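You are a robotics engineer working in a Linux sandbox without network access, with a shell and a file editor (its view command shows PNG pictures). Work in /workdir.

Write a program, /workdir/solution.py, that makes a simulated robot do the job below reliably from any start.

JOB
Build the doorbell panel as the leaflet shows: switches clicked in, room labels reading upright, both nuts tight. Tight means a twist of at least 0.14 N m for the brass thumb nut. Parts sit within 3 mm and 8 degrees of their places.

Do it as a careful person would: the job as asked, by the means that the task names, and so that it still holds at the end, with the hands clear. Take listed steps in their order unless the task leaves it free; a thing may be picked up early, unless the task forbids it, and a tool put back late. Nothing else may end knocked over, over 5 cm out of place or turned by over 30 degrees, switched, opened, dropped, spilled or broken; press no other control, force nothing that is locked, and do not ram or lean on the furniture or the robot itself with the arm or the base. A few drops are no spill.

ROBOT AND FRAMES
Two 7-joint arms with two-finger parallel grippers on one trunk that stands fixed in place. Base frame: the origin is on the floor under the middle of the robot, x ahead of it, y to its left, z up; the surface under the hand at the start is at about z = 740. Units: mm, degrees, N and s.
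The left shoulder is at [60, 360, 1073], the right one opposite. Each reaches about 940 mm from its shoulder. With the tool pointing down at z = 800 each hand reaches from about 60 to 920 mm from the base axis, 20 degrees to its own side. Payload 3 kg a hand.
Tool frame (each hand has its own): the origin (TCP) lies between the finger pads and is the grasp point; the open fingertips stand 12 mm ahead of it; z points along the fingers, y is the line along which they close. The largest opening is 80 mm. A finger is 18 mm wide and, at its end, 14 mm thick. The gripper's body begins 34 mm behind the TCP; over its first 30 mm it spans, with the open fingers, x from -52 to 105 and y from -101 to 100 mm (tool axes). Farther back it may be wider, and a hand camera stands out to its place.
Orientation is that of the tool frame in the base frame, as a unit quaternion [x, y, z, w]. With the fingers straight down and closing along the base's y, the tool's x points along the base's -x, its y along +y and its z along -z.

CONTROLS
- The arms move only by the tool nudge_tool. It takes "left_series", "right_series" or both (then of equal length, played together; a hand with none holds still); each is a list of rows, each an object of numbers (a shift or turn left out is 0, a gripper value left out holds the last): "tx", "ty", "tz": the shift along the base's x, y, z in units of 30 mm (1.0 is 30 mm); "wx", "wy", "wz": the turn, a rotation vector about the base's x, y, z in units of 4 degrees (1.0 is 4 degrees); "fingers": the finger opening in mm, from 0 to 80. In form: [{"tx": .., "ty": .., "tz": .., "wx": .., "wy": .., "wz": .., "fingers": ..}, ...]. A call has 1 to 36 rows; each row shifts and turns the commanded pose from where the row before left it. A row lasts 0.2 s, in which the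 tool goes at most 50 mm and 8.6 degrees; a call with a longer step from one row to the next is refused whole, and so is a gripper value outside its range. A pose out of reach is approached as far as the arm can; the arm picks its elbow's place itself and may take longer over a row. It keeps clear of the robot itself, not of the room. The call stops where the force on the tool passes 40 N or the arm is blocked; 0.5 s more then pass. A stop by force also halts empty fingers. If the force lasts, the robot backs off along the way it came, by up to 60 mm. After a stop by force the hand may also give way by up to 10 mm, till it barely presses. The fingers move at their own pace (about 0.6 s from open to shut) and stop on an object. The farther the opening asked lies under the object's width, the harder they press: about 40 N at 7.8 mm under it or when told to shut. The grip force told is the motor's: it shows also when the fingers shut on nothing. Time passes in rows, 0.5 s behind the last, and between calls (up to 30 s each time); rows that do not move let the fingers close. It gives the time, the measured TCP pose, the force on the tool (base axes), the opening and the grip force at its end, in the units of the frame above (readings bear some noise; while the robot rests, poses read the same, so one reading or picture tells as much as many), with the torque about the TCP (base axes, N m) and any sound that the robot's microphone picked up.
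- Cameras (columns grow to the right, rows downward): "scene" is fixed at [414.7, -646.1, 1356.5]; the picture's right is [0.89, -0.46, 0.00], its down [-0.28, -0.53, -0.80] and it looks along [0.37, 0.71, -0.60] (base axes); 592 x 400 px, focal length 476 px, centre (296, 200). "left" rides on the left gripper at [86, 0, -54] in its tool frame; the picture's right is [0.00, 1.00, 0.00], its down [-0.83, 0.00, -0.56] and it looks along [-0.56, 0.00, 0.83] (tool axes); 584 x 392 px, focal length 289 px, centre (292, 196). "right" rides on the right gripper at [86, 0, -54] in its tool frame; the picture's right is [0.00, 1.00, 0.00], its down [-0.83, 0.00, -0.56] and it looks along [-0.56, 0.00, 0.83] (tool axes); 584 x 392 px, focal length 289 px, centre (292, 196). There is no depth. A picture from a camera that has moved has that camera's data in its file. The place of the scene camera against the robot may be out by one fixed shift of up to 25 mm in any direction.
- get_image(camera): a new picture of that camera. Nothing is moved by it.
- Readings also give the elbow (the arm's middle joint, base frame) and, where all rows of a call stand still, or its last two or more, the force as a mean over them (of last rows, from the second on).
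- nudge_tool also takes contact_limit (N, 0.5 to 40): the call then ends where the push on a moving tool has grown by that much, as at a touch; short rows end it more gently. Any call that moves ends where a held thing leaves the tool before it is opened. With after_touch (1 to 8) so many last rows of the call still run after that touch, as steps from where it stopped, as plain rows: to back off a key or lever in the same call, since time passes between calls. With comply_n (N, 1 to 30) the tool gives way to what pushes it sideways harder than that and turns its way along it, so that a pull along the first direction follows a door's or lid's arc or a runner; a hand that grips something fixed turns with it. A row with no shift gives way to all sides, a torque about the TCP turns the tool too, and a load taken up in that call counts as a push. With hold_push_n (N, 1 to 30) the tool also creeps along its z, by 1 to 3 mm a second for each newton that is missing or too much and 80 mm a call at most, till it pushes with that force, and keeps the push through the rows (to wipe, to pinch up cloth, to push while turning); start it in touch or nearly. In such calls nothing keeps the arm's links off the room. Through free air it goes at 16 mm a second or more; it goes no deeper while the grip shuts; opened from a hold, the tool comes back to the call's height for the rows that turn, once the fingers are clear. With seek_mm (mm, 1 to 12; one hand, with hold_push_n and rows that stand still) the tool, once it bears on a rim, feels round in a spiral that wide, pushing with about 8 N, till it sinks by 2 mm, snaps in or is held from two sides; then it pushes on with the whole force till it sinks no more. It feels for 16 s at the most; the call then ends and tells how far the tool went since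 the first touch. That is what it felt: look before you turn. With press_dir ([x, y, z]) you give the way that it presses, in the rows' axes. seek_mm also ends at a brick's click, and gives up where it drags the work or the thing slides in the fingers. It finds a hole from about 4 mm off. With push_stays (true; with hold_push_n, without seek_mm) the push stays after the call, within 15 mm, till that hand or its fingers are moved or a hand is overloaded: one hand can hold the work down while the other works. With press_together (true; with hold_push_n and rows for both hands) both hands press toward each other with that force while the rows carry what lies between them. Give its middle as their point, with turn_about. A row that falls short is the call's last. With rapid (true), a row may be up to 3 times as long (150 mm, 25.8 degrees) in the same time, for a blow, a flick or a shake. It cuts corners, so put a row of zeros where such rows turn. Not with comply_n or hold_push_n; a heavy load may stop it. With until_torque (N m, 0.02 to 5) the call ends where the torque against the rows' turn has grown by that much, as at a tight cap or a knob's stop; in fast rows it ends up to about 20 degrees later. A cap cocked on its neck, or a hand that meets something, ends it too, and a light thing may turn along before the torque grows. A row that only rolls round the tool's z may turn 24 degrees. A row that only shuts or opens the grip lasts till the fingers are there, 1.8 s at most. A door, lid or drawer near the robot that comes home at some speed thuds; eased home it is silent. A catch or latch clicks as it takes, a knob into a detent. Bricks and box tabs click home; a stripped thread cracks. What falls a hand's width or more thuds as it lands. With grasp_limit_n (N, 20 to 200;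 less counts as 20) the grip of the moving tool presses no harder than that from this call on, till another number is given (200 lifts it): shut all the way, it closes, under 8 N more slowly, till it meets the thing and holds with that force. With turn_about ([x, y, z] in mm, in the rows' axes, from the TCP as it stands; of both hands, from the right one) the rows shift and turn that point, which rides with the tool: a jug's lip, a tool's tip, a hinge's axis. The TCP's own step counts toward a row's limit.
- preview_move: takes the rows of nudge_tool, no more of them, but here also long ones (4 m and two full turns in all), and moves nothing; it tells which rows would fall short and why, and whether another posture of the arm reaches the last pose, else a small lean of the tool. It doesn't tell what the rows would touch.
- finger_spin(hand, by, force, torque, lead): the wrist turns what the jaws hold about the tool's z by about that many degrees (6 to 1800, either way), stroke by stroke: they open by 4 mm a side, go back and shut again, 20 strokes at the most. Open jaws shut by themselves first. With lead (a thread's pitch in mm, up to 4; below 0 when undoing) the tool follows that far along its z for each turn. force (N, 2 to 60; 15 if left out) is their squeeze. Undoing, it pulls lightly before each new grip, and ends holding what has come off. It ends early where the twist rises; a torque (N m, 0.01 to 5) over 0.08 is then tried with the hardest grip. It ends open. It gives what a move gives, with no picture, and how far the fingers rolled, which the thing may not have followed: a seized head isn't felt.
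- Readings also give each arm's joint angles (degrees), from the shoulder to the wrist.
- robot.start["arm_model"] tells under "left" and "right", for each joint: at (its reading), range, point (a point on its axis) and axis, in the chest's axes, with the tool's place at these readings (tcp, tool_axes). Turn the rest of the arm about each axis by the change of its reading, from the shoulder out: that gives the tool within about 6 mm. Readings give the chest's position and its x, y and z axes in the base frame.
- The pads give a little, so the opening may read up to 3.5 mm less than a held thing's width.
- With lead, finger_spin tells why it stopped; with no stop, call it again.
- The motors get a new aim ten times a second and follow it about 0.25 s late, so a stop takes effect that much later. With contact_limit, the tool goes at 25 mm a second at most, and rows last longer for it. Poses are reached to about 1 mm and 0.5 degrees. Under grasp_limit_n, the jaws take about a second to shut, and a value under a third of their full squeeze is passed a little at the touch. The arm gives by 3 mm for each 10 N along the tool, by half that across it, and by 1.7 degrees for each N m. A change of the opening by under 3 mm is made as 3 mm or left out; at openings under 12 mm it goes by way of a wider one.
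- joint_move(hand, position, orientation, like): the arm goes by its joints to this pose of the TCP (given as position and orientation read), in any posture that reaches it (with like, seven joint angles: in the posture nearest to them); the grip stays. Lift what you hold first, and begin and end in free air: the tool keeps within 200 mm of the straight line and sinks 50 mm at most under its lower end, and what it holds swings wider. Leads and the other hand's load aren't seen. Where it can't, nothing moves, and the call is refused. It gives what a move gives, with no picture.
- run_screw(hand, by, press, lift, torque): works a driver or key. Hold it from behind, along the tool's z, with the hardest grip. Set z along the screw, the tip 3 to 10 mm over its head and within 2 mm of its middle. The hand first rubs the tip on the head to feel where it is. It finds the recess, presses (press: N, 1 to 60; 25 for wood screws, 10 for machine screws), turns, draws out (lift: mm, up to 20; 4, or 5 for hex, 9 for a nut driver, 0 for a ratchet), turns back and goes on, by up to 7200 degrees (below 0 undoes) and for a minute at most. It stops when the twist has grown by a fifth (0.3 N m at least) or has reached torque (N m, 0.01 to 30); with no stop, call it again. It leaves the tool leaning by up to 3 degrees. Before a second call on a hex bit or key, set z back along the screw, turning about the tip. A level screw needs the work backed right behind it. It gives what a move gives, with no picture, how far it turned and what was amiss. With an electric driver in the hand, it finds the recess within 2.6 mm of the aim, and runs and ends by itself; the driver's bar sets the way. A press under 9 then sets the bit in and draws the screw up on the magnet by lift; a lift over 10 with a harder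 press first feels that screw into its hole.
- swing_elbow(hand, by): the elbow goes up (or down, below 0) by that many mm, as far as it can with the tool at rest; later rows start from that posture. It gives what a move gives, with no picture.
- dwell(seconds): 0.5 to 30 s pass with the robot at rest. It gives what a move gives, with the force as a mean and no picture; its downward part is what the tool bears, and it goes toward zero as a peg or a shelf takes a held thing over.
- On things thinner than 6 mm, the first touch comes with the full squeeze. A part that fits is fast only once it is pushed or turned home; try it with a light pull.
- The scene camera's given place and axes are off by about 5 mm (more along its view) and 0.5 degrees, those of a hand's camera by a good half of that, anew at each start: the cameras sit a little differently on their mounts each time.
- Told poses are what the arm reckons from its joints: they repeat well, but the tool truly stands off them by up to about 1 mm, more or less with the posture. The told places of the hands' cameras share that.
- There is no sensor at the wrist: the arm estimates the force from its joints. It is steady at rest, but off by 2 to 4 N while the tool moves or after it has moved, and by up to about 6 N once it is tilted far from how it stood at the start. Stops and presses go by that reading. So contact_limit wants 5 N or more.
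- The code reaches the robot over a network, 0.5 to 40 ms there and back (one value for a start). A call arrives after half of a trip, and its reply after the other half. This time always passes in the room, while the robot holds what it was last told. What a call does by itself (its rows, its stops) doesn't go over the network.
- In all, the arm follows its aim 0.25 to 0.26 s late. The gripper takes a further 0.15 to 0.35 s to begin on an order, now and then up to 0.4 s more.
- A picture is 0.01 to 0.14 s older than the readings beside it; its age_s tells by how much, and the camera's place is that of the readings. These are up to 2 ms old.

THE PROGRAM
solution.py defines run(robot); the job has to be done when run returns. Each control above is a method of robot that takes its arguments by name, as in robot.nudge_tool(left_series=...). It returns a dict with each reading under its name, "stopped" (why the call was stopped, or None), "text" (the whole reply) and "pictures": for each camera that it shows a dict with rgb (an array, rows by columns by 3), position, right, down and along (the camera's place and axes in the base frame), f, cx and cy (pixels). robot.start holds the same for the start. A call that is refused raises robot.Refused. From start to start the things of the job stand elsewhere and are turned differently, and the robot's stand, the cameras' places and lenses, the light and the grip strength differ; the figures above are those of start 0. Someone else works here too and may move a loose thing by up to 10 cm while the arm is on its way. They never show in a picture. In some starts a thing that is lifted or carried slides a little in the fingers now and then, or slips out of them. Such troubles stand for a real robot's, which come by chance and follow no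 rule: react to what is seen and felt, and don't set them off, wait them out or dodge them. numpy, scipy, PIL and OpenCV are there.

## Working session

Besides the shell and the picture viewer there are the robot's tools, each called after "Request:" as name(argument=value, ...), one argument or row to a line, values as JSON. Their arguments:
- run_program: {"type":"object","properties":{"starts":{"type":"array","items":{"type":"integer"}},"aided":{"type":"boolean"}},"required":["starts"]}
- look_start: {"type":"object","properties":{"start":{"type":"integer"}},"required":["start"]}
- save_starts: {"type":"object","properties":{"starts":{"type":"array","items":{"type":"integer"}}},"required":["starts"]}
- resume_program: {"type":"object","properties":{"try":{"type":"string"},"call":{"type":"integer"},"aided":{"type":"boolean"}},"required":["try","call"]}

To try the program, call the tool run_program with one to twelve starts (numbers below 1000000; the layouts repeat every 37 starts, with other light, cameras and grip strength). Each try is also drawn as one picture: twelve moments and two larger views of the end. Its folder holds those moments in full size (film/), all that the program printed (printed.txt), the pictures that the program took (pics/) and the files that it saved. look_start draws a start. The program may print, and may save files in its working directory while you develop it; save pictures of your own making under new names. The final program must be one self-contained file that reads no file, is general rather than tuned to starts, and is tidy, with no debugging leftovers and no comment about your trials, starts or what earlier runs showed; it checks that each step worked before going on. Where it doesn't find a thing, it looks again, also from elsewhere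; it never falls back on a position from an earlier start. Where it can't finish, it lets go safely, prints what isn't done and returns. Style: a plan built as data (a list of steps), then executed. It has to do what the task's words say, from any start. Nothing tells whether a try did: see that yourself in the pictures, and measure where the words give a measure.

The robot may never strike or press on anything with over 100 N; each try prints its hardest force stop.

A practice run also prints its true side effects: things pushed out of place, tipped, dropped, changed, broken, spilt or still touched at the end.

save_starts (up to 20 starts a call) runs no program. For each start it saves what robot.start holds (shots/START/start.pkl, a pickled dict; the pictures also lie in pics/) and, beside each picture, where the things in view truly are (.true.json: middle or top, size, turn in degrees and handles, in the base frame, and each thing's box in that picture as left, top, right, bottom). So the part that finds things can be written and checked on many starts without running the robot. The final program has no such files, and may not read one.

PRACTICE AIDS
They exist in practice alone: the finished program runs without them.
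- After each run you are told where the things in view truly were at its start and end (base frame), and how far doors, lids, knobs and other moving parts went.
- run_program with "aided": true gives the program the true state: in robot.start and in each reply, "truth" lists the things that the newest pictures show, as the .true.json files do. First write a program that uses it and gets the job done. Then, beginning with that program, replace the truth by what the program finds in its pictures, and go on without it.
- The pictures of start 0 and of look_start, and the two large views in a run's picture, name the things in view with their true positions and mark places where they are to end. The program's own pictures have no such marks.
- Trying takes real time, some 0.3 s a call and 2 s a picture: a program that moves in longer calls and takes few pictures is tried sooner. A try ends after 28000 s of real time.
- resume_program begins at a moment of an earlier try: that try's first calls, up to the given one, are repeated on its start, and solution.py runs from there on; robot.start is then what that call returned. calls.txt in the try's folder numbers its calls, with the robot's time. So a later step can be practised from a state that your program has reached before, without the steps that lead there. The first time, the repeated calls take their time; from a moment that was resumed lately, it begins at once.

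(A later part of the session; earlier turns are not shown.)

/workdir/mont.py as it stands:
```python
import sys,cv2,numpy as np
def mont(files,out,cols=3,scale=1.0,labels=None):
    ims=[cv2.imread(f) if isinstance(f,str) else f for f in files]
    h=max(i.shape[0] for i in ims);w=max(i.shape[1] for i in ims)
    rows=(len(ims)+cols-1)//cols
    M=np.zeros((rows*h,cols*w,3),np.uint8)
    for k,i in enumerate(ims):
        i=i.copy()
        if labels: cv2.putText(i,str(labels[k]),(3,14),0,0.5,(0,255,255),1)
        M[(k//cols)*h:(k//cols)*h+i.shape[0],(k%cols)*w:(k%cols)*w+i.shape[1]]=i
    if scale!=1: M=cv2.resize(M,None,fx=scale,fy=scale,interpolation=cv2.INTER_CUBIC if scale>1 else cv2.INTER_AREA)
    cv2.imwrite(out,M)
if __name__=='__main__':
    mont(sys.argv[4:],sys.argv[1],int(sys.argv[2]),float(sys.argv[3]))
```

```bash
cd /workdir; sed -i '1i np.set_printoptions(suppress=True,linewidth=200)' exp1.py; python3 - <<'E'
import re
t=open('runs/008_start0/printed.txt').read()
t=re.sub(r'-?\d\.\d+e[+-]\d\d',lambda m:'%g'%float(m.group(0)),t).replace('; the commanded pose now lies on the row\'s line, as far along as the tool got','')
print('\n'.join(t.split('\n')[:88]))
E
ls runs/008_start0 runs/008_start0/pics/*.png | xargs -n1 basename | tr '\n' ' '
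```

```text
   #3 t2.9 nudge r [676.6, -74.0, 830.6] F[-0.7, -1.2, 0.2] w65.9 g0.1 j4 96  
fit [ 721.35 -75.74  742.85 -1.91  0.04] 0.5 0.9
   #5 t4.7 nudge r [677.0, -74.7, 776.4] F[-0.5, -0.6, 0.7] w65.9 g0.1 j4 94  
   #6 t6.6 nudge r [676.7, -74.3, 776.3] F[0.5, -1.0, 0.2] w46.4 g28.2 j4 95 {'grasp_limit_n': 30} 
   #7 t9.5 nudge r [602.9, -74.5, 775.4] F[0.4, 1.5, -0.7] w46.4 g28.1 j4 112  
   #8 t11.3 nudge r [603.1, -74.4, 776.2] F[0.0, 0.3, 0.5] w66.3 g0.1 j4 112  
   #9 t12.3 nudge r [602.3, -74.4, 835.8] F[0.3, 0.3, -1.1] w66.3 g0.0 j4 113  
fit [ 649.44 -76.63  742.41 -2.1  0.09] 0.75 0.93
   #11 t15.4 nudge r [561.4, -349.2, 949.8] F[-1.0, 0.0, 0.1] w66.3 g0.0 j4 136  
   #12 t17.8 nudge l [688.9, 121.7, 829.5] F[-2.0, 0.7, 0.5] w50.0 g0.0 j4 98  
   #13 t18.7 nudge l [688.8, 121.7, 786.6] F[1.2, -1.4, 0.9] w50.0 g0.1 j4 97  
fit [689.71 121.41 744.25   2.35   0.  ] 0.82 0.97
   #15 t19.8 nudge l [690.1, 121.9, 761.6] F[-1.1, -2.3, 1.1] w40.1 g0.2 j4 95  
fit [690.31 121.71 744.42   2.31   0.  ] 0.69 0.9
   #17 t21.2 nudge l [690.1, 122.0, 761.5] F[-0.8, -2.2, 0.9] w21.1 g40.3 j4 95 {'grasp_limit_n': 200} 
fit [690.4 121.95 744.23 2.32 0.01] 0.76 0.9
inhand [-0.32 -0.04 17.27]
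   #19 t22.2 nudge l [689.6, 121.8, 824.0] F[-0.2, 1.0, -0.4] w21.1 g39.7 j4 98  
fit [690.62 121.8 806.09 2.42 0.17] 0.74 0.86
inhand [-1.06 -0.03 17.91]
   #21 t24.4 nudge l [636.2, -76.6, 787.8] F[-1.2, -1.0, 0.6] w21.1 g39.7 j4 82  
held [-0.25  0.   17.31] 0.91 plate [ 648.84 -76.03  741.46 -1.94  0.11] 0.84 rel [ 0.56 -1.06  8.56 -0.44  0.54]
   #23 t25.2 nudge l [635.8, -75.8, 786.1] F[-1.6, -0.3, 0.2] w21.1 g39.4 j4 82  
held [-0.21 -0.02 17.31] 0.89 plate [ 648.69 -76.2  741.4 -1.98  0.12] 0.84 rel [ 0.14 -0.08  6.92  0.09  0.2 ]
seated z 779.1352148021354
   #25 t27.8 nudge l [636.4, -76.3, 779.6] F[-0.6, 0.4, 4.6] w21.1 g40.2 j4 81 {'contact_limit': 6} 
   #27 t29.4 nudge l [636.2, -76.2, 778.3] F[-1.7, 2.4, 10.6] w21.1 g39.9 j4 81 {'hold_push_n': 10} heard: snap
   #29 t31.9 nudge l [636.2, -76.2, 778.3] F[-5.6, 5.4, 21.4] w21.1 g40.1 j4 81 {'hold_push_n': 20} 
   #30 t34.4 nudge l [636.2, -76.4, 778.2] F[-10.0, 8.9, 30.5] w21.1 g39.8 j4 81 {'hold_push_n': 30} 
   #32 t36.6 nudge l [636.5, -76.5, 778.1] F[-0.2, -0.3, -1.6] w34.0 g0.1 j4 81  
   #33 t37.4 nudge l [635.4, -75.8, 786.7] F[-2.1, -0.1, -0.1] w34.0 g0.1 j4 82  
fit [ 635.79 -76.19  762.75 -1.63  0.12] 0.7 0.92
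rel [-12.59  0.02  20.95  0.35  0]
   #35 t39.0 nudge l [690.4, 63.9, 829.8] F[-0.7, -0.7, -0.5] w50.2 g0.1 j4 91  
   #36 t39.9 nudge l [691.4, 64.4, 786.6] F[1.0, -1.7, -0.4] w50.2 g0.0 j4 90  
fit [691.79  63.54 744.4    2.41   0.  ] 0.79 0.97
   #38 t41.1 nudge l [692.3, 63.0, 761.7] F[0.3, 1.4, -1.3] w40.1 g0.1 j4 88  
fit [692.37  63.52 744.17   2.44   0.  ] 0.77 0.91
   #40 t42.4 nudge l [692.3, 63.0, 761.6] F[0.3, 1.3, -1.2] w21.1 g40.2 j4 88 {'grasp_limit_n': 200} 
fit [692.6 62.95 743.96 2.45 0.01] 0.7 0.89
inhand [-0.33  0.01  17.64]
   #42 t43.4 nudge l [692.1, 63.6, 825.3] F[-1.3, 0.9, -0.8] w21.1 g39.8 j4 90  
fit [693 63.58 807.11 2.5 0.15] 0.73 0.89
inhand [-0.95 -0.01  18.19]
   #44 t45.5 nudge l [578.5, -73.6, 799.7] F[0.4, -1.2, -0.7] w0.0 g30.8 j4 96  stopped in row 8 (left hand): the held thing left the tool; the commanded pose is now the measured one
held [-0.07 -0.06 17.97] 0.5 plate [ 648.37 -76.66  741.36 -2.06  0.12] 0.83 rel [ 1.05  0.43 20.03  0.2   0.11]
   #46 t46.3 nudge l [577.8, -73.2, 786.5] F[-0.1, -0.7, 0.6] w0.0 g30.3 j4 96  
held [-0.65 -0.03 17.27] 0.45 plate [ 648.2 -76.23  741.45 -1.59  0.13] 0.58 rel [ 1.09  0.98  7.44 -0.16  0.08]
seated z 779.4351928436394
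   #48 t48.9 nudge l [578.6, -73.5, 776.8] F[0.2, 0.3, 1.3] w0.0 g30.3 j4 96 {'contact_limit': 6} 
   #50 t65.9 nudge l [575.6, -68.6, 775.7] F[-0.8, 2.3, 8.3] w0.0 g30.8 j4 97 {'hold_push_n': 25, 'seek_mm': 3} the left tool went since the first touch: [-2.7, 5.0, -0.6]
   #52 t68.1 nudge l [575.5, -68.5, 775.8] F[-0.1, -0.2, -0.5] w34.0 g0.0 j4 97  
   #53 t68.8 nudge l [574.6, -68.2, 795.9] F[0.2, 0.8, 0.5] w34.0 g0.1 j4 98  
fit [ 577.37 -73.02  759.97 -1.15  0.13] 0.32 0.37
rel [-68.37  0.64  18.66 -0.29  0.01]
   #55 t72.4 nudge l [560.5, 350.3, 950.4] F[1.1, 0.1, 1.0] w34.0 g0.0 j4 136  
   #56 t74.9 nudge r [660.5, -224.6, 830.2] F[0.4, -0.1, -0.2] w70.3 g0.0 j4 113  
   #57 t76.5 nudge r [661.2, -223.8, 789.4] F[-1.2, -0.6, 0.2] w70.3 g0.1 j4 112  
fit [ 661.14 -224.1   746.88    6.94    0.  ] 0.67 0.81
   #59 t77.7 nudge r [661.1, -223.8, 764.0] F[-0.4, -0.8, 0.6] w59.7 g0.0 j4 110  
fit [ 660.55 -224.    746.87    6.88    0.  ] 0.68 0.74
   #61 t79.6 nudge r [661.0, -224.0, 763.8] F[-0.1, -0.7, 0.0] w39.0 g40.2 j4 110 {'grasp_limit_n': 200} 
fit [ 660.77 -224.18  746.96  2.74  0.01] 0.66 0.55
inhand [ 0.32 -0.19 16.84]
   #63 t80.6 nudge r [660.8, -224.4, 824.6] F[1.3, -0.5, -0.5] w39.0 g40.2 j4 113  
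fit [ 660.58 -224.67  807.84  2.27  0.03] 0.73 0.54
inhand [ 0.31 -0.27 16.76]
   #65 t82.5 nudge r [659.9, -74.9, 787.3] F[-0.3, -0.4, 1.4] w39.0 g40.5 j4 100  
held [ 0.57 -0.18 16.82] 0.56 plate [ 646.61 -76.71  741.79 -1.17  0.13] 0.27 rel [-1.44  1.91  8.15  0.77  0.3 ]
   #67 t83.4 nudge r [661.1, -76.5, 787.6] F[-0.1, -1.2, 0.3] w39.0 g39.6 j4 100  
held [ 0.43 -0.19 16.71] 0.54 plate [ 646.52 -76.84  742.4 -1.13  0.14] 0.29 rel [ 0.01  0.45  7.95 -0.36  0.25]
seated z 779.7795366718824
   #69 t85.3 nudge r [661.4, -76.3, 786.6] F[-0.6, -0.1, 0.4] w39.0 g39.9 j4 100 {'contact_limit': 6} stopped in row 7 (right hand): the force on the tool changed by as much as was asked
   #71 t102.5 nudge r [661.7, -79.5, 786.5] F[2.7, 0.4, 7.7] w39.0 g39.3 j4 100 {'hold_push_n': 12, 'seek_mm': 3} the right tool went since the first touch: [0.0, -3.3, -0.1]
   #73 t104.3 nudge r [661.4, -79.2, 786.5] F[0.3, 0.5, -0.3] w52.1 g0.1 j4 100  
   #74 t105.0 nudge r [660.3, -80.9, 806.9] F[0.1, -1.3, -0.8] w52.1 g0.0 j4 101  
fit [ 659.52 -77.24  762.85  3.72  0.14] 0.6 0.64
rel [ 13.34 -0.8  20.67  5.69  0.01]
   #76 t107.8 nudge r [558.9, -349.8, 949.5] F[0.6, 0.3, -1.2] w52.1 g0.0 j4 136  
   #77 t110.4 nudge l [764.2, 124.1, 830.1] F[-0.4, -0.2, -0.5] w50.0 g0.0 j4 76  
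   #78 t111.3 nudge l [764.6, 124.0, 787.5] F[-1.9, 0.7, -1.0] w50.0 g0.0 j4 74  
fit [762.91 124.58 745.78   0.     0.  ] 0.85 0.93
   #80 t112.5 nudge l [763.2, 124.6, 762.1] F[-0.5, 0.3, 0.4] w40.1 g0.0 j4 73  
fit [762.97 124.47 745.28   0.     0.  ] 0.82 0.81
   #82 t114.4 nudge l [763.2, 124.6, 762.2] F[-0.6, 0.4, 0.4] w16.7 g23.3 j4 73 {'grasp_limit_n': 25} 
fit [763.2  124.6  745.21   0.     0.  ] 0.7 0.77
inhand [ 0.04  0.05 16.99]
   #84 t115.6 nudge l [763.4, 124.5, 825.5] F[0.3, 1.7, 1.0] w16.7 g23.0 j4 76  
000_left.png 000_right.png 000_scene.png 001_left.png 002_right.png 004_right.png 012_right.png 017_left.png 019_left.png 021_left.png 023_left.png 026_left.png 028_left.png 030_left.png 032_left.png 036_left.png 040_left.png 043_left.png 045_left.png 048_left.png 050_left.png 052_left.png 054_left.png 057_left.png 060_left.png 063_left.png 068_right.png 071_right.png 073_right.png 075_right.png 077_right.png 080_right.png 082_right.png 085_right.png 088_right.png 093_left.png 095_left.png 097_left.png 099_left.png 102_left.png 104_left.png 106_left.png 109_left.png 112_left.png 114_left.png 008_start0: calls.txt film film.png log.pkl pics printed.txt solution.py 
```

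```bash
cd /workdir; cat > vw.py <<'E'
import sys,glob,cv2,numpy as np
from mont import mont
# vw.py run cols scale idx...   (idx = position in the list of pictures or file name)
run=glob.glob(f'runs/{sys.argv[1]}*')[0]
fs=[glob.glob(f'{run}/pics/{n}*.png')[0] for n in sys.argv[4:]]
mont([np.clip((cv2.imread(f)/255.)**.7*255,0,255).astype(np.uint8) for f in fs],'v/a.png',int(sys.argv[2]),float(sys.argv[3]),sys.argv[4:])
E
python3 vw.py 008 3 1 021 028 032 040 052 063 075 082 088 097 109 114
```

```text
(no output)
```

View /workdir/v/a.png

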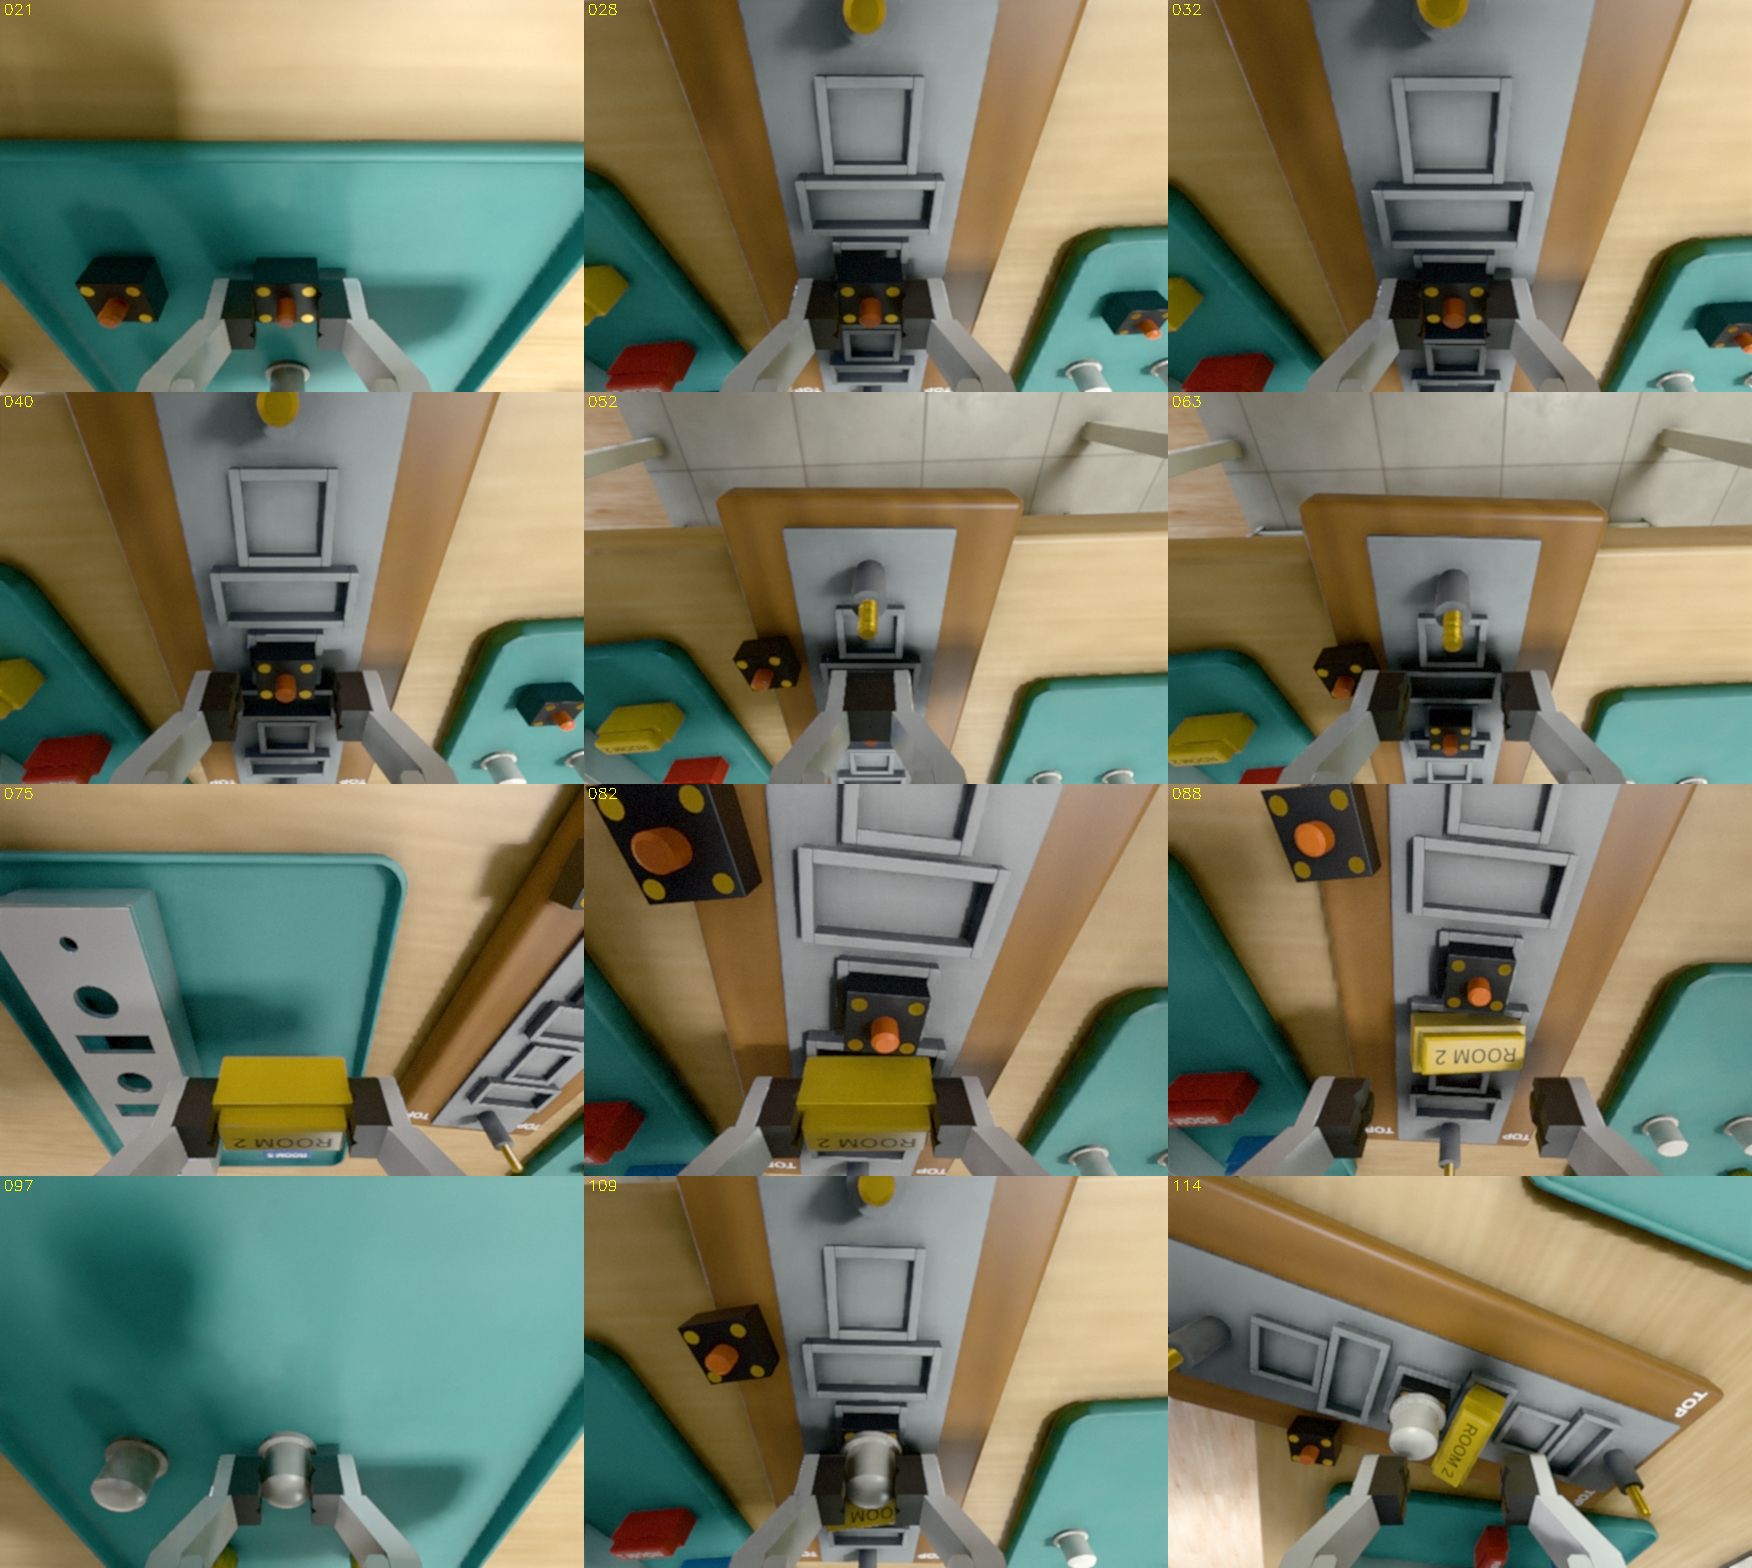

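```bash
cd /workdir && ls -la . src runs && cat src/a_geometry.py
```

```text
.:
total 160
drwxr-xr-x  8 agent agent  4096 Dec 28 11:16 .
drwxr-xr-x 22 root  root   4096 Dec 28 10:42 ..
-rw-r--r--  1 agent agent   246 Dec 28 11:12 build.py
-rw-r--r--  1 agent agent 20168 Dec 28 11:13 core.py
-rw-r--r--  1 agent agent   975 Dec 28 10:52 dev.py
-rw-r--r--  1 agent agent  1565 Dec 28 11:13 devwrap.py
-rw-r--r--  1 agent agent   904 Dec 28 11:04 ds6.py
-rw-r--r--  1 agent agent  4608 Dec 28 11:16 exp1.py
-rw-r--r--  1 agent agent   855 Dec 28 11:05 f2.py
-rw-r--r--  1 agent agent  2724 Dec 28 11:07 f3.py
-rw-r--r--  1 agent agent  2176 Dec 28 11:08 f4.py
-rw-r--r--  1 agent agent  5161 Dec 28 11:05 fit0.py
-rw-r--r--  1 agent agent  1432 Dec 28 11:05 fitplate.py
-rw-r--r--  1 agent agent   808 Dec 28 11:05 g1.pkl
-rw-r--r--  1 agent agent   970 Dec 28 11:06 g2.pkl
-rw-r--r--  1 agent agent  1080 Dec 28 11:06 g3.pkl
-rw-r--r--  1 agent agent  1547 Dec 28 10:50 lib0.py
-rw-r--r--  1 agent agent   729 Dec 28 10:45 mont.py
drwxr-xr-x  2 agent agent  4096 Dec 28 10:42 pics
drwxr-xr-x  7 agent agent  4096 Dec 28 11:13 runs
drwxr-xr-x 42 agent agent  4096 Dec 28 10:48 shots
-rw-r--r--  1 agent agent 26296 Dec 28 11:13 solution.py
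drwxr-xr-x  2 agent agent  4096 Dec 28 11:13 src
drwxr-xr-x  3 agent agent  4096 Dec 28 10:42 start0
-rw-r--r--  1 agent agent   907 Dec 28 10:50 stats.py
-rw-r--r--  1 agent agent   409 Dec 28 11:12 t1.py
drwxr-xr-x  2 agent agent  4096 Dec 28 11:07 v
-rw-r--r--  1 agent agent   385 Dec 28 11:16 vw.py

runs:
total 28
drwxr-xr-x 7 agent agent 4096 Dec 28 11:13 .
drwxr-xr-x 8 agent agent 4096 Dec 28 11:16 ..
drwxr-xr-x 3 agent agent 4096 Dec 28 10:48 004_start1
drwxr-xr-x 4 agent agent 4096 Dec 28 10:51 005_start0
drwxr-xr-x 4 agent agent 4096 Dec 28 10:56 006_start0
drwxr-xr-x 4 agent agent 4096 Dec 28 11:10 007_start0
drwxr-xr-x 4 agent agent 4096 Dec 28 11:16 008_start0

src:
total 32
drwxr-xr-x 2 agent agent 4096 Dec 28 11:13 .
drwxr-xr-x 8 agent agent 4096 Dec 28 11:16 ..
-rw-r--r-- 1 agent agent 7958 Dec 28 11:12 a_geometry.py
-rw-r--r-- 1 agent agent 6648 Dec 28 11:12 b_fitting.py
-rw-r--r-- 1 agent agent 5562 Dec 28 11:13 d_arm.py
import cv2
import numpy as np
from scipy.spatial.transform import Rotation

TABLE = 740.0       # height of the table top
TRAY_FLOOR = 4.0    # a tray's floor above the table


# ---------------------------------------------------------------- poses

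def frame(x=0.0, y=0.0, z=0.0, yaw=0.0):
    """Upright pose as a 4 x 4 matrix."""
    c, s = np.cos(np.radians(yaw)), np.sin(np.radians(yaw))
    return np.array([[c, -s, 0, x], [s, c, 0, y], [0, 0, 1, z], [0, 0, 0, 1.0]])


def turned(degrees):
    """Pure rotation by a rotation vector."""
    pose = np.eye(4)
    pose[:3, :3] = Rotation.from_rotvec(degrees, degrees=True).as_matrix()
    return pose


def turn_of(matrix):
    return Rotation.from_matrix(matrix[:3, :3]).as_rotvec(degrees=True)


def shifted(pose, x=0.0, y=0.0, z=0.0):
    return frame(x, y, z) @ pose


def stepped(pose, step):
    """The pose shifted by step[:3] and turned about its own origin by step[3:], in base axes."""
    new = turned(step[3:]) @ pose
    new[:3, 3] = pose[:3, 3] + step[:3]
    return new


def step_between(start, end):
    return np.r_[end[:3, 3] - start[:3, 3], turn_of(end[:3, :3] @ start[:3, :3].T)]


def apply(pose, points):
    return np.asarray(points, float) @ pose[:3, :3].T + pose[:3, 3]


def inverse(pose):
    return np.linalg.inv(pose)


def heading(pose):
    """Turn about the vertical, of a thing or of the tool, taken from its y axis."""
    return np.degrees(np.arctan2(-pose[0, 1], pose[1, 1]))


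def lean(pose):
    return np.degrees(np.arccos(min(1.0, abs(pose[2, 2]))))


def levelled(pose):
    return frame(*pose[:3, 3], heading(pose))


def wrap(angle, period=360.0):
    return (angle + period / 2) % period - period / 2


def apart(a, b):
    """Level distance between two poses."""
    return float(np.hypot(*(a[:2, 3] - b[:2, 3])))


# ---------------------------------------------------------------- shapes
# An edge sample is a point, its tangent and a sign: +1 where the inside of an
# outline is brighter, -1 where it is darker, 0 where either may be so.

def line(a, b, count, sign=0):
    a, b = np.array(a, float), np.array(b, float)
    points = a + (b - a) * np.linspace(0.12, 0.88, count)[:, None]
    return np.c_[points, np.tile((b - a) / np.linalg.norm(b - a), (count, 1)), np.full(count, sign)]


def rectangle(x, length, width, z, spacing, sign=0):
    corners = [(x + i * length / 2, j * width / 2, z) for i, j in ((-1, -1), (1, -1), (1, 1), (-1, 1))]
    return np.vstack([line(corners[k], corners[(k + 1) % 4],
                           max(3, int((width if k % 2 else length) / spacing)), sign) for k in range(4)])


def circle(x, y, radius, z, count, sign=0):
    a = np.arange(count) * 2 * np.pi / count
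    return np.c_[x + radius * np.cos(a), y + radius * np.sin(a), np.full(count, z),
                 -np.sin(a), np.cos(a), np.zeros(count), np.full(count, sign)]


def uprights(length, width, low, high, count):
    return np.vstack([line((i * length / 2, j * width / 2, low), (i * length / 2, j * width / 2, high), count)
                      for i in (-1, 1) for j in (-1, 1)])


class Shape:
    """Edges to look for, and the solids that hide edges.

    A box is (x, y, length, width, low, high), a round (x, radius, low, high)."""

    def __init__(self, edges, boxes=(), rounds=()):
        self.edges, self.boxes, self.rounds = np.vstack(edges), boxes, rounds

    def outline(self, eye):
        """All edge samples for an eye, the sides of the rounds included."""
        edges = [self.edges]
        for x, radius, low, high in self.rounds:
            toward = np.arctan2(eye[1], eye[0] - x)
            spread = np.arccos(min(1.0, radius / (np.hypot(eye[0] - x, eye[1]) + 1e-6)))
            for a in (toward - spread, toward + spread):
                u, v = x + radius * np.cos(a), radius * np.sin(a)
                edges.append(line((u, v, low), (u, v, high), max(2, int((high - low) / 2))))
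        return np.vstack(edges)

    def hides(self, points, eye, margin=-0.08):
        """Which points have one of the solids, grown by the margin, between them and the eye."""
        ray = eye - points
        ray[np.abs(ray) < 1e-6] = 1e-6
        hidden = np.zeros(len(points), bool)
        for x, y, length, width, low, high in self.boxes:
            a = (np.array([x - length / 2, y - width / 2, low]) - margin - points) / ray
            b = (np.array([x + length / 2, y + width / 2, high]) + margin - points) / ray
            hidden |= np.maximum(a, b).min(1) > np.maximum(np.minimum(a, b).max(1), 0)
        for x, radius, low, high in self.rounds:
            q = points[:, :2] - [x, 0]
            aa, bb = (ray[:, :2] ** 2).sum(1), (q * ray[:, :2]).sum(1)
            root = np.sqrt(np.maximum(bb ** 2 - aa * ((q ** 2).sum(1) - (radius + margin) ** 2), 0))
            a, b = (low - margin - points[:, 2]) / ray[:, 2], (high + margin - points[:, 2]) / ray[:, 2]
            enter = np.maximum((-bb - root) / aa, np.minimum(a, b))
            hidden |= np.minimum((root - bb) / aa, np.maximum(a, b)) > np.maximum(enter, 0)
        return hidden


# Each thing has its origin in the middle of its foot; x points to the panel's top.
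SWITCH_X = (45.4, -12.7, -70.8)     # sockets along the back plate, from its top end
LABEL_X = (72.5, 14.4, -43.7)
STUD_X = (100.2, -100.2)
DECK = 20.5                         # the grey face of the back plate
SWITCH_RIM, LABEL_RIM, POST_TOP, STUD_TOP = 24.6, 26.6, 41.5, 55.0


def plate_shape():
    edges, boxes, rounds = [rectangle(0, 237.0, 62.4, DECK, 6)], [], []
    sockets = [(x, 22.4, 22.4, SWITCH_RIM) for x in SWITCH_X] + [(x, 16.3, 40.2, LABEL_RIM) for x in LABEL_X]
    for x, length, width, rim in sockets:
        wall = 3.35
        edges += [rectangle(x, length, width, rim, 3.5, -1),
                  rectangle(x, length + 2 * wall, width + 2 * wall, rim, 4, 1)]
        for s in (-1, 1):
            boxes += [(x + s * (length + wall) / 2, 0, wall, width + 2 * wall, DECK, rim),
                      (x, s * (width + wall) / 2, length + 2 * wall, wall, DECK, rim)]
    for x in STUD_X:
        edges.append(circle(x, 0, 5.7, POST_TOP, 12))
        rounds += [(x, 5.7, DECK, POST_TOP), (x, 2.7, POST_TOP, STUD_TOP)]
    return Shape(edges, boxes, rounds)


def finger_shape(opening):
    """Both fingers in the tool frame, with the edges of their black pads."""
    edges, boxes = [], []
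    for s in (-1, 1):
        y = s * opening / 2
        edges += [line((x, y + s * 2.5, z), (x, y + s * 6.5, z), 6) for x, z in ((9.2, 7.2), (-7.45, -7.85))]
        edges.append(line((9.2, y + s * 9.07, 7.2), (9.2, y + s * 9.23, -7.55), 12))
        boxes += [(0, y + s * 7.2, 18.4, 14.4, -7.8, 7.4), (0, y + s * 19, 21, 22, -40, -7.5)]
    return Shape(edges, boxes)


PLATE = plate_shape()
SWITCH = Shape([rectangle(0, 22, 22, 13, 3), rectangle(0, 22, 22, 1.0, 4), uprights(22, 22, 1, 13, 4),
                circle(0, 0, 3.7, 19.5, 16), circle(0, 0, 3.7, 13, 12)]
               + [circle(i * 7.55, j * 7.55, 2.2, 13.8, 8, 1) for i in (-1, 1) for j in (-1, 1)],
               [(0, 0, 22, 22, 0, 13)], [(0, 3.7, 13, 19.5)])
BUTTON = Shape([circle(0, 0, 9.15, 17.2, 32), circle(0, 0, 11.7, 3.2, 32), circle(0, 0, 11.7, 1.0, 24)],
               rounds=[(0, 9.15, 3.2, 17.2), (0, 11.7, 1.0, 3.2)])
NUT = Shape([circle(0, 0, 10.95, 14.1, 36), circle(0, 0, 10.95, 4.5, 36)], rounds=[(0, 10.95, 4.5, 14.1)])
LABEL = Shape([rectangle(0, 15.8, 39.9, 16.9, 3), rectangle(0, 15.8, 39.9, 1.0, 3), uprights(15.8, 39.9, 1, 16.9, 6),
               rectangle(0, 12.3, 34.8, 23.9, 2.5), uprights(12.3, 34.8, 16.9, 23.9, 3)],
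              [(0, 0, 15.8, 39.9, 0, 16.9), (0, 0, 12.3, 34.8, 0, 23.9)])
COVER = Shape([rectangle(0, 230.4, 56.6, 24, 5)]
              + [circle(x, 0, 9.2, 24, 20, -1) for x in SWITCH_X]
              + [rectangle(x, 12.7, 35.5, 24, 3.5, -1) for x in LABEL_X]
              + [circle(x, 0, 3.0, 24, 10, -1) for x in STUD_X],
              [(0, 0, 230, 56, 0, 24)])
```

```bash
cd /workdir && cat src/b_fitting.py src/d_arm.py
```

```text
# ---------------------------------------------------------------- pictures and model fitting

class View:
    """A hand camera's picture, with the camera's and the tool's pose."""

    def __init__(self, picture, tool, mount, opening):
        self.rgb = picture["rgb"]
        self.focal = picture["f"]
        self.centre = np.array([picture["cx"], picture["cy"]]) - 0.5
        self.tool, self.opening = tool, opening
        self.camera = tool @ mount
        self.eye = self.camera[:3, 3]
        self.fingers = (finger_shape(opening), tool)
        self.tone = cv2.GaussianBlur(np.sqrt(self.rgb.astype(np.float32) + 4), (0, 0), 0.6)

    def project(self, points):
        local = (np.asarray(points, float) - self.eye) @ self.camera[:3, :3]
        return local[..., :2] / np.maximum(local[..., 2:], 1.0) * self.focal + self.centre

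    def on_level(self, pixels, z):
        """Where the rays through these pixels meet the height z."""
        flat = (np.asarray(pixels, float) - self.centre) / self.focal
        rays = np.concatenate([flat, np.ones_like(flat[..., :1])], -1) @ self.camera[:3, :3].T
        return self.eye + rays * ((z - self.eye[2]) / np.minimum(rays[..., 2:], -1e-3))

    def contains(self, pixels, border=4):
        size = np.array(self.rgb.shape[1::-1])
        return ((pixels > border) & (pixels < size - 1 - border)).all(-1)

    def sees(self, points, others=(), margin=1.0):
        """Which points are in the picture and hidden neither by the fingers nor by the others."""
        seen = self.contains(self.project(points))
        for shape, pose in (self.fingers, *others):
            back = inverse(pose)
            seen &= ~shape.hides(apply(back, points), apply(back, self.eye), margin)
        return seen

    def edges(self, shape, pose, others=()):
        """The shape's visible edge samples: points, pixels, pixel normals and signs."""
        eye = apply(inverse(pose), self.eye)
        samples = shape.outline(eye)
        samples = samples[~shape.hides(samples[:, :3], eye)]
        points = apply(pose, samples[:, :3])
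        if pose is not self.tool and others is not None:
            seen = self.sees(points, others)
            samples, points = samples[seen], points[seen]
        pixels = self.project(points)
        along = self.project(points + 0.1 * samples[:, 3:6] @ pose[:3, :3].T) - pixels
        along /= np.linalg.norm(along, axis=1, keepdims=True) + 1e-9
        return points, pixels, np.c_[along[:, 1], -along[:, 0]], samples[:, 6]


def sample(image, pixels):
    """The image's values at an array of pixels (rows by columns by 2)."""
    pixels = np.clip(pixels, -1e4, 1e4).astype(np.float32)
    return cv2.remap(image, pixels[..., 0], pixels[..., 1], cv2.INTER_LINEAR, borderMode=cv2.BORDER_REPLICATE)


def contrast(step, signs):
    """Strength of an edge from the change of colour across it."""
    return np.where(signs == 0, np.linalg.norm(step, axis=-1) / 1.7, step.mean(-1) * signs)


def nearest_edges(view, pixels, normals, signs, reach):
    """How far along its normal each sample finds an edge in the picture, and how strong that is."""
    offsets = np.arange(-reach - 1, reach + 1.1, 0.25)
    across = pixels[:, None] + offsets[:, None] * normals[:, None]
    along = np.c_[-normals[:, 1], normals[:, 0]][:, None]
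    profile = sum(sample(view.tone, across + k * along) for k in (-1, 0, 1)) / 3
    strength = contrast(profile[:, 6:] - profile[:, :-6], signs[:, None])
    left, middle, right = strength[:, :-2], strength[:, 1:-1], strength[:, 2:]
    offsets = offsets[4:-4]
    peaks = np.sqrt(np.maximum(middle, 0)) * (middle >= left) * (middle > right)
    best = (peaks * np.exp(-(offsets / reach) ** 2)).argmax(1)
    rows = np.arange(len(best))
    a, b, c = left[rows, best], middle[rows, best], right[rows, best]
    finer = np.clip(0.125 * (a - c) / np.minimum(a - 2 * b + c, -1e-6), -0.25, 0.25)
    return offsets[best] + finer, peaks[rows, best] ** 2


def fit(views, shape, pose, spread, others=(), reaches=(4, 3, 2, 1.5, 1.5), prior=None):
    """Draws the shape's pose onto the edges in the pictures.

    spread is how far the pose may be off the prior: mm along and degrees about the base axes.
    Gives the pose and the share of the visible samples that lie on an edge."""
    prior = pose if prior is None else prior
    stiffness = np.diag(1.0 / np.square(spread))
    share = 0.0
    for reach in reaches:
        slopes, gaps, weights = [], [], []
        for view in views:
            points, pixels, normals, signs = view.edges(shape, pose, others)
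            if len(points) < 8:
                continue
            gap, strength = nearest_edges(view, pixels, normals, signs, reach)
            pull = np.stack([((view.project(points + 0.01 * axis) - pixels) * normals).sum(1) / 0.01
                             for axis in np.eye(3)], 1)
            slopes.append(np.c_[pull, np.radians(np.cross(points - pose[:3, 3], pull))])
            gaps.append(gap)
            weights.append(np.clip((strength - 0.12) / 0.5, 0, 1))
        if not slopes:
            return pose, 0.0
        slope, gap, weight = np.vstack(slopes), np.concatenate(gaps), np.concatenate(weights)
        off, step, scale = step_between(prior, pose), np.zeros(6), max(0.5, reach / 3)
        for _ in range(8):
            w = weight / (1 + ((gap - slope @ step) / scale) ** 2)
            step = np.linalg.solve((slope.T * w) @ slope + stiffness, (slope.T * w) @ gap - stiffness @ off)
        pose = stepped(pose, step)
        share = float(np.mean((np.abs(gap - slope @ step) < 1.0) & (weight > 0.1)))
    return pose, share


def search(view, shape, pose, radius, spacing, turns=(0,), others=()):
    """The best of a grid of level shifts and turns of the pose, and its mean edge strength."""
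    blur = max(0.5, 0.4 * spacing * view.focal / np.linalg.norm(pose[:3, 3] - view.eye))
    tone = cv2.GaussianBlur(view.tone, (0, 0), blur)
    ticks = np.arange(-radius, radius + 1e-6, spacing)
    shifts = np.array([(x, y, 0) for x in ticks for y in ticks])
    best = (pose, 0.0)
    for turn in turns:
        trial = stepped(pose, [0, 0, 0, 0, 0, turn])
        points, _, normals, signs = view.edges(shape, trial, others)
        if len(points) < 8:
            continue
        pixels, across = view.project(points + shifts[:, None]), normals * (0.5 + blur)
        strength = contrast(sample(tone, pixels + across) - sample(tone, pixels - across), signs)
        scores = np.tanh(strength / 1.5).mean(1)
        if scores.max() > best[1]:
            best = (shifted(trial, *shifts[scores.argmax()]), float(scores.max()))
    return best


# ---------------------------------------------------------------- arms

DOWN = np.diag([-1.0, 1.0, -1.0, 1.0])      # the tool pointing down, its camera toward the robot
MOUNT = np.array([[0, -0.8263, -0.5632, 86.0], [1, 0, 0, 0], [0, -0.5632, 0.8263, -54.4], [0, 0, 0, 1]])
TIP = 12.0                                  # fingertips ahead of the TCP


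def tool_pose(x, y, z, yaw=0.0, tilt=0.0):
    """The tool pointing down; a positive tilt swings the fingers away from the camera's side."""
    return frame(x, y, z, yaw) @ turned([0, -tilt, 0]) @ DOWN


class Hand:
    """One arm with its gripper and camera. It keeps track of the pose that the arm is aiming at."""

    def __init__(self, robot, side):
        self.robot, self.side = robot, side
        self.outward = 1 if side == "left" else -1
        self.shoulder = np.array([60.0, 360.0 * self.outward, 1073.0])
        self.mount = MOUNT.copy()
        self.reply, self.aim, self.samples = robot.start, None, 0
        self.take(robot.start, None)

    def reading(self, name):
        return self.reply[f"{self.side}_{name}"]

    @property
    def opening(self):
        return self.reading("gripper_width")

    def take(self, reply, aim):
        """Notes a reply; the aim is drawn toward the readings, which scatter around it."""
        self.reply = reply
        self.pose = np.eye(4)
        self.pose[:3, :3] = Rotation.from_quat(self.reading("orientation")).as_matrix()
        self.pose[:3, 3] = self.reading("position")
        miss = None if aim is None else step_between(aim, self.pose)
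        if miss is None or np.abs(miss).max() > 2.5:
            self.aim, self.samples = self.pose.copy(), 1
        else:
            self.samples = min(self.samples + 1, 8)
            self.aim = stepped(aim, miss / self.samples)
        return reply

    def yaw_of(self, pose):
        """The pose's heading, counted within the range of the wrist."""
        middle = -70.0 * self.outward
        return middle + wrap(heading(pose) - middle)

    def margin(self, pose):
        """How many mm the arm has to spare at this pose; below 0 it is out of reach."""
        if abs(self.yaw_of(pose) + 70.0 * self.outward) > 145:
            return -1000.0
        axis = pose[:3, 2]
        reach = pose[:3, 3] - 207.0 * axis - self.shoulder
        along = reach @ axis
        return 716.0 - np.hypot(along, np.linalg.norm(reach - along * axis) - 88.0)

    def rows(self, start, end, pace):
        """Rows from one pose to another, at most pace mm long."""
        yaws = self.yaw_of(start), self.yaw_of(end)
        leans = [turn_of(frame(yaw=-yaw) @ pose @ DOWN) for yaw, pose in zip(yaws, (start, end))]
        turn = np.hypot(yaws[1] - yaws[0], np.linalg.norm(leans[1] - leans[0]))
        count = int(np.ceil(max(np.linalg.norm(end[:3, 3] - start[:3, 3]) / pace, turn / 7.5, 1)))
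        poses = [frame(*(start[:3, 3] * (1 - t) + end[:3, 3] * t), yaws[0] * (1 - t) + yaws[1] * t)
                 @ turned(leans[0] * (1 - t) + leans[1] * t) @ DOWN for t in np.linspace(0, 1, count + 1)]
        steps = [step_between(a, b) / [30, 30, 30, 4, 4, 4] for a, b in zip(poses, poses[1:])]
        return [dict(zip(("tx", "ty", "tz", "wx", "wy", "wz"), map(float, step))) for step in steps]

    def nudge(self, rows, **options):
        return self.robot.nudge_tool(**{f"{self.side}_series": rows}, **options)

    def move(self, *poses, pace=35.0, opening=None, **options):
        """Goes through the poses. Gives whether nothing stopped it."""
        rows = [row for a, b in zip((self.aim, *poses), poses) for row in self.rows(a, b, pace)]
        if opening is not None:
            rows[0]["fingers"] = float(opening)
        for first in range(0, len(rows), 36):
            reply = self.nudge(rows[first:first + 36], **options)
            if reply["stopped"]:
                self.take(reply, None)
                return False
        self.take(reply, poses[-1])
        return True

    def jaws(self, opening, **options):
        self.take(self.nudge([{"fingers": float(opening)}, {}], **options), self.aim)

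    def look(self):
        picture = self.robot.get_image(camera=self.side)["pictures"][self.side]
        axes = np.column_stack([picture["right"], picture["down"], picture["along"]])
        tool = self.pose.copy()
        tool[:3, :3] = Rotation.from_matrix(axes @ MOUNT[:3, :3].T).as_matrix()
        return View(picture, tool, self.mount, self.opening)

    def calibrate(self, view):
        """Corrects the camera's place on the hand by where it sees the finger pads."""
        pads, tries = view.fingers[0], []
        for depth in range(-15, 16, 3):
            start = shifted(view.tool, *(view.camera[:3, 2] * depth))
            points, pixels, normals, signs = view.edges(pads, start, None)
            for du in np.arange(-20, 21, 1.5):
                moved = pixels + np.c_[np.full(27, du), np.linspace(-19.5, 19.5, 27)][:, None]
                step = sample(view.tone, moved + 1.5 * normals) - sample(view.tone, moved - 1.5 * normals)
                scores = np.tanh(np.abs(step.mean(-1)) / 3).mean(1)
                slide = (moved - pixels)[scores.argmax(), 0] * (85.0 + depth) / view.focal
                tries.append((scores.max(), shifted(start, *(view.camera[:3, :2] @ slide))))
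        start = max(tries, key=lambda entry: entry[0])[1]
        found, share = fit([view], pads, start, (10, 10, 10, 1e-3, 1e-3, 1e-3), None, (5, 4, 3, 2, 2))
        if share > 0.7:
            self.mount = inverse(found) @ view.camera
        return share > 0.7
```

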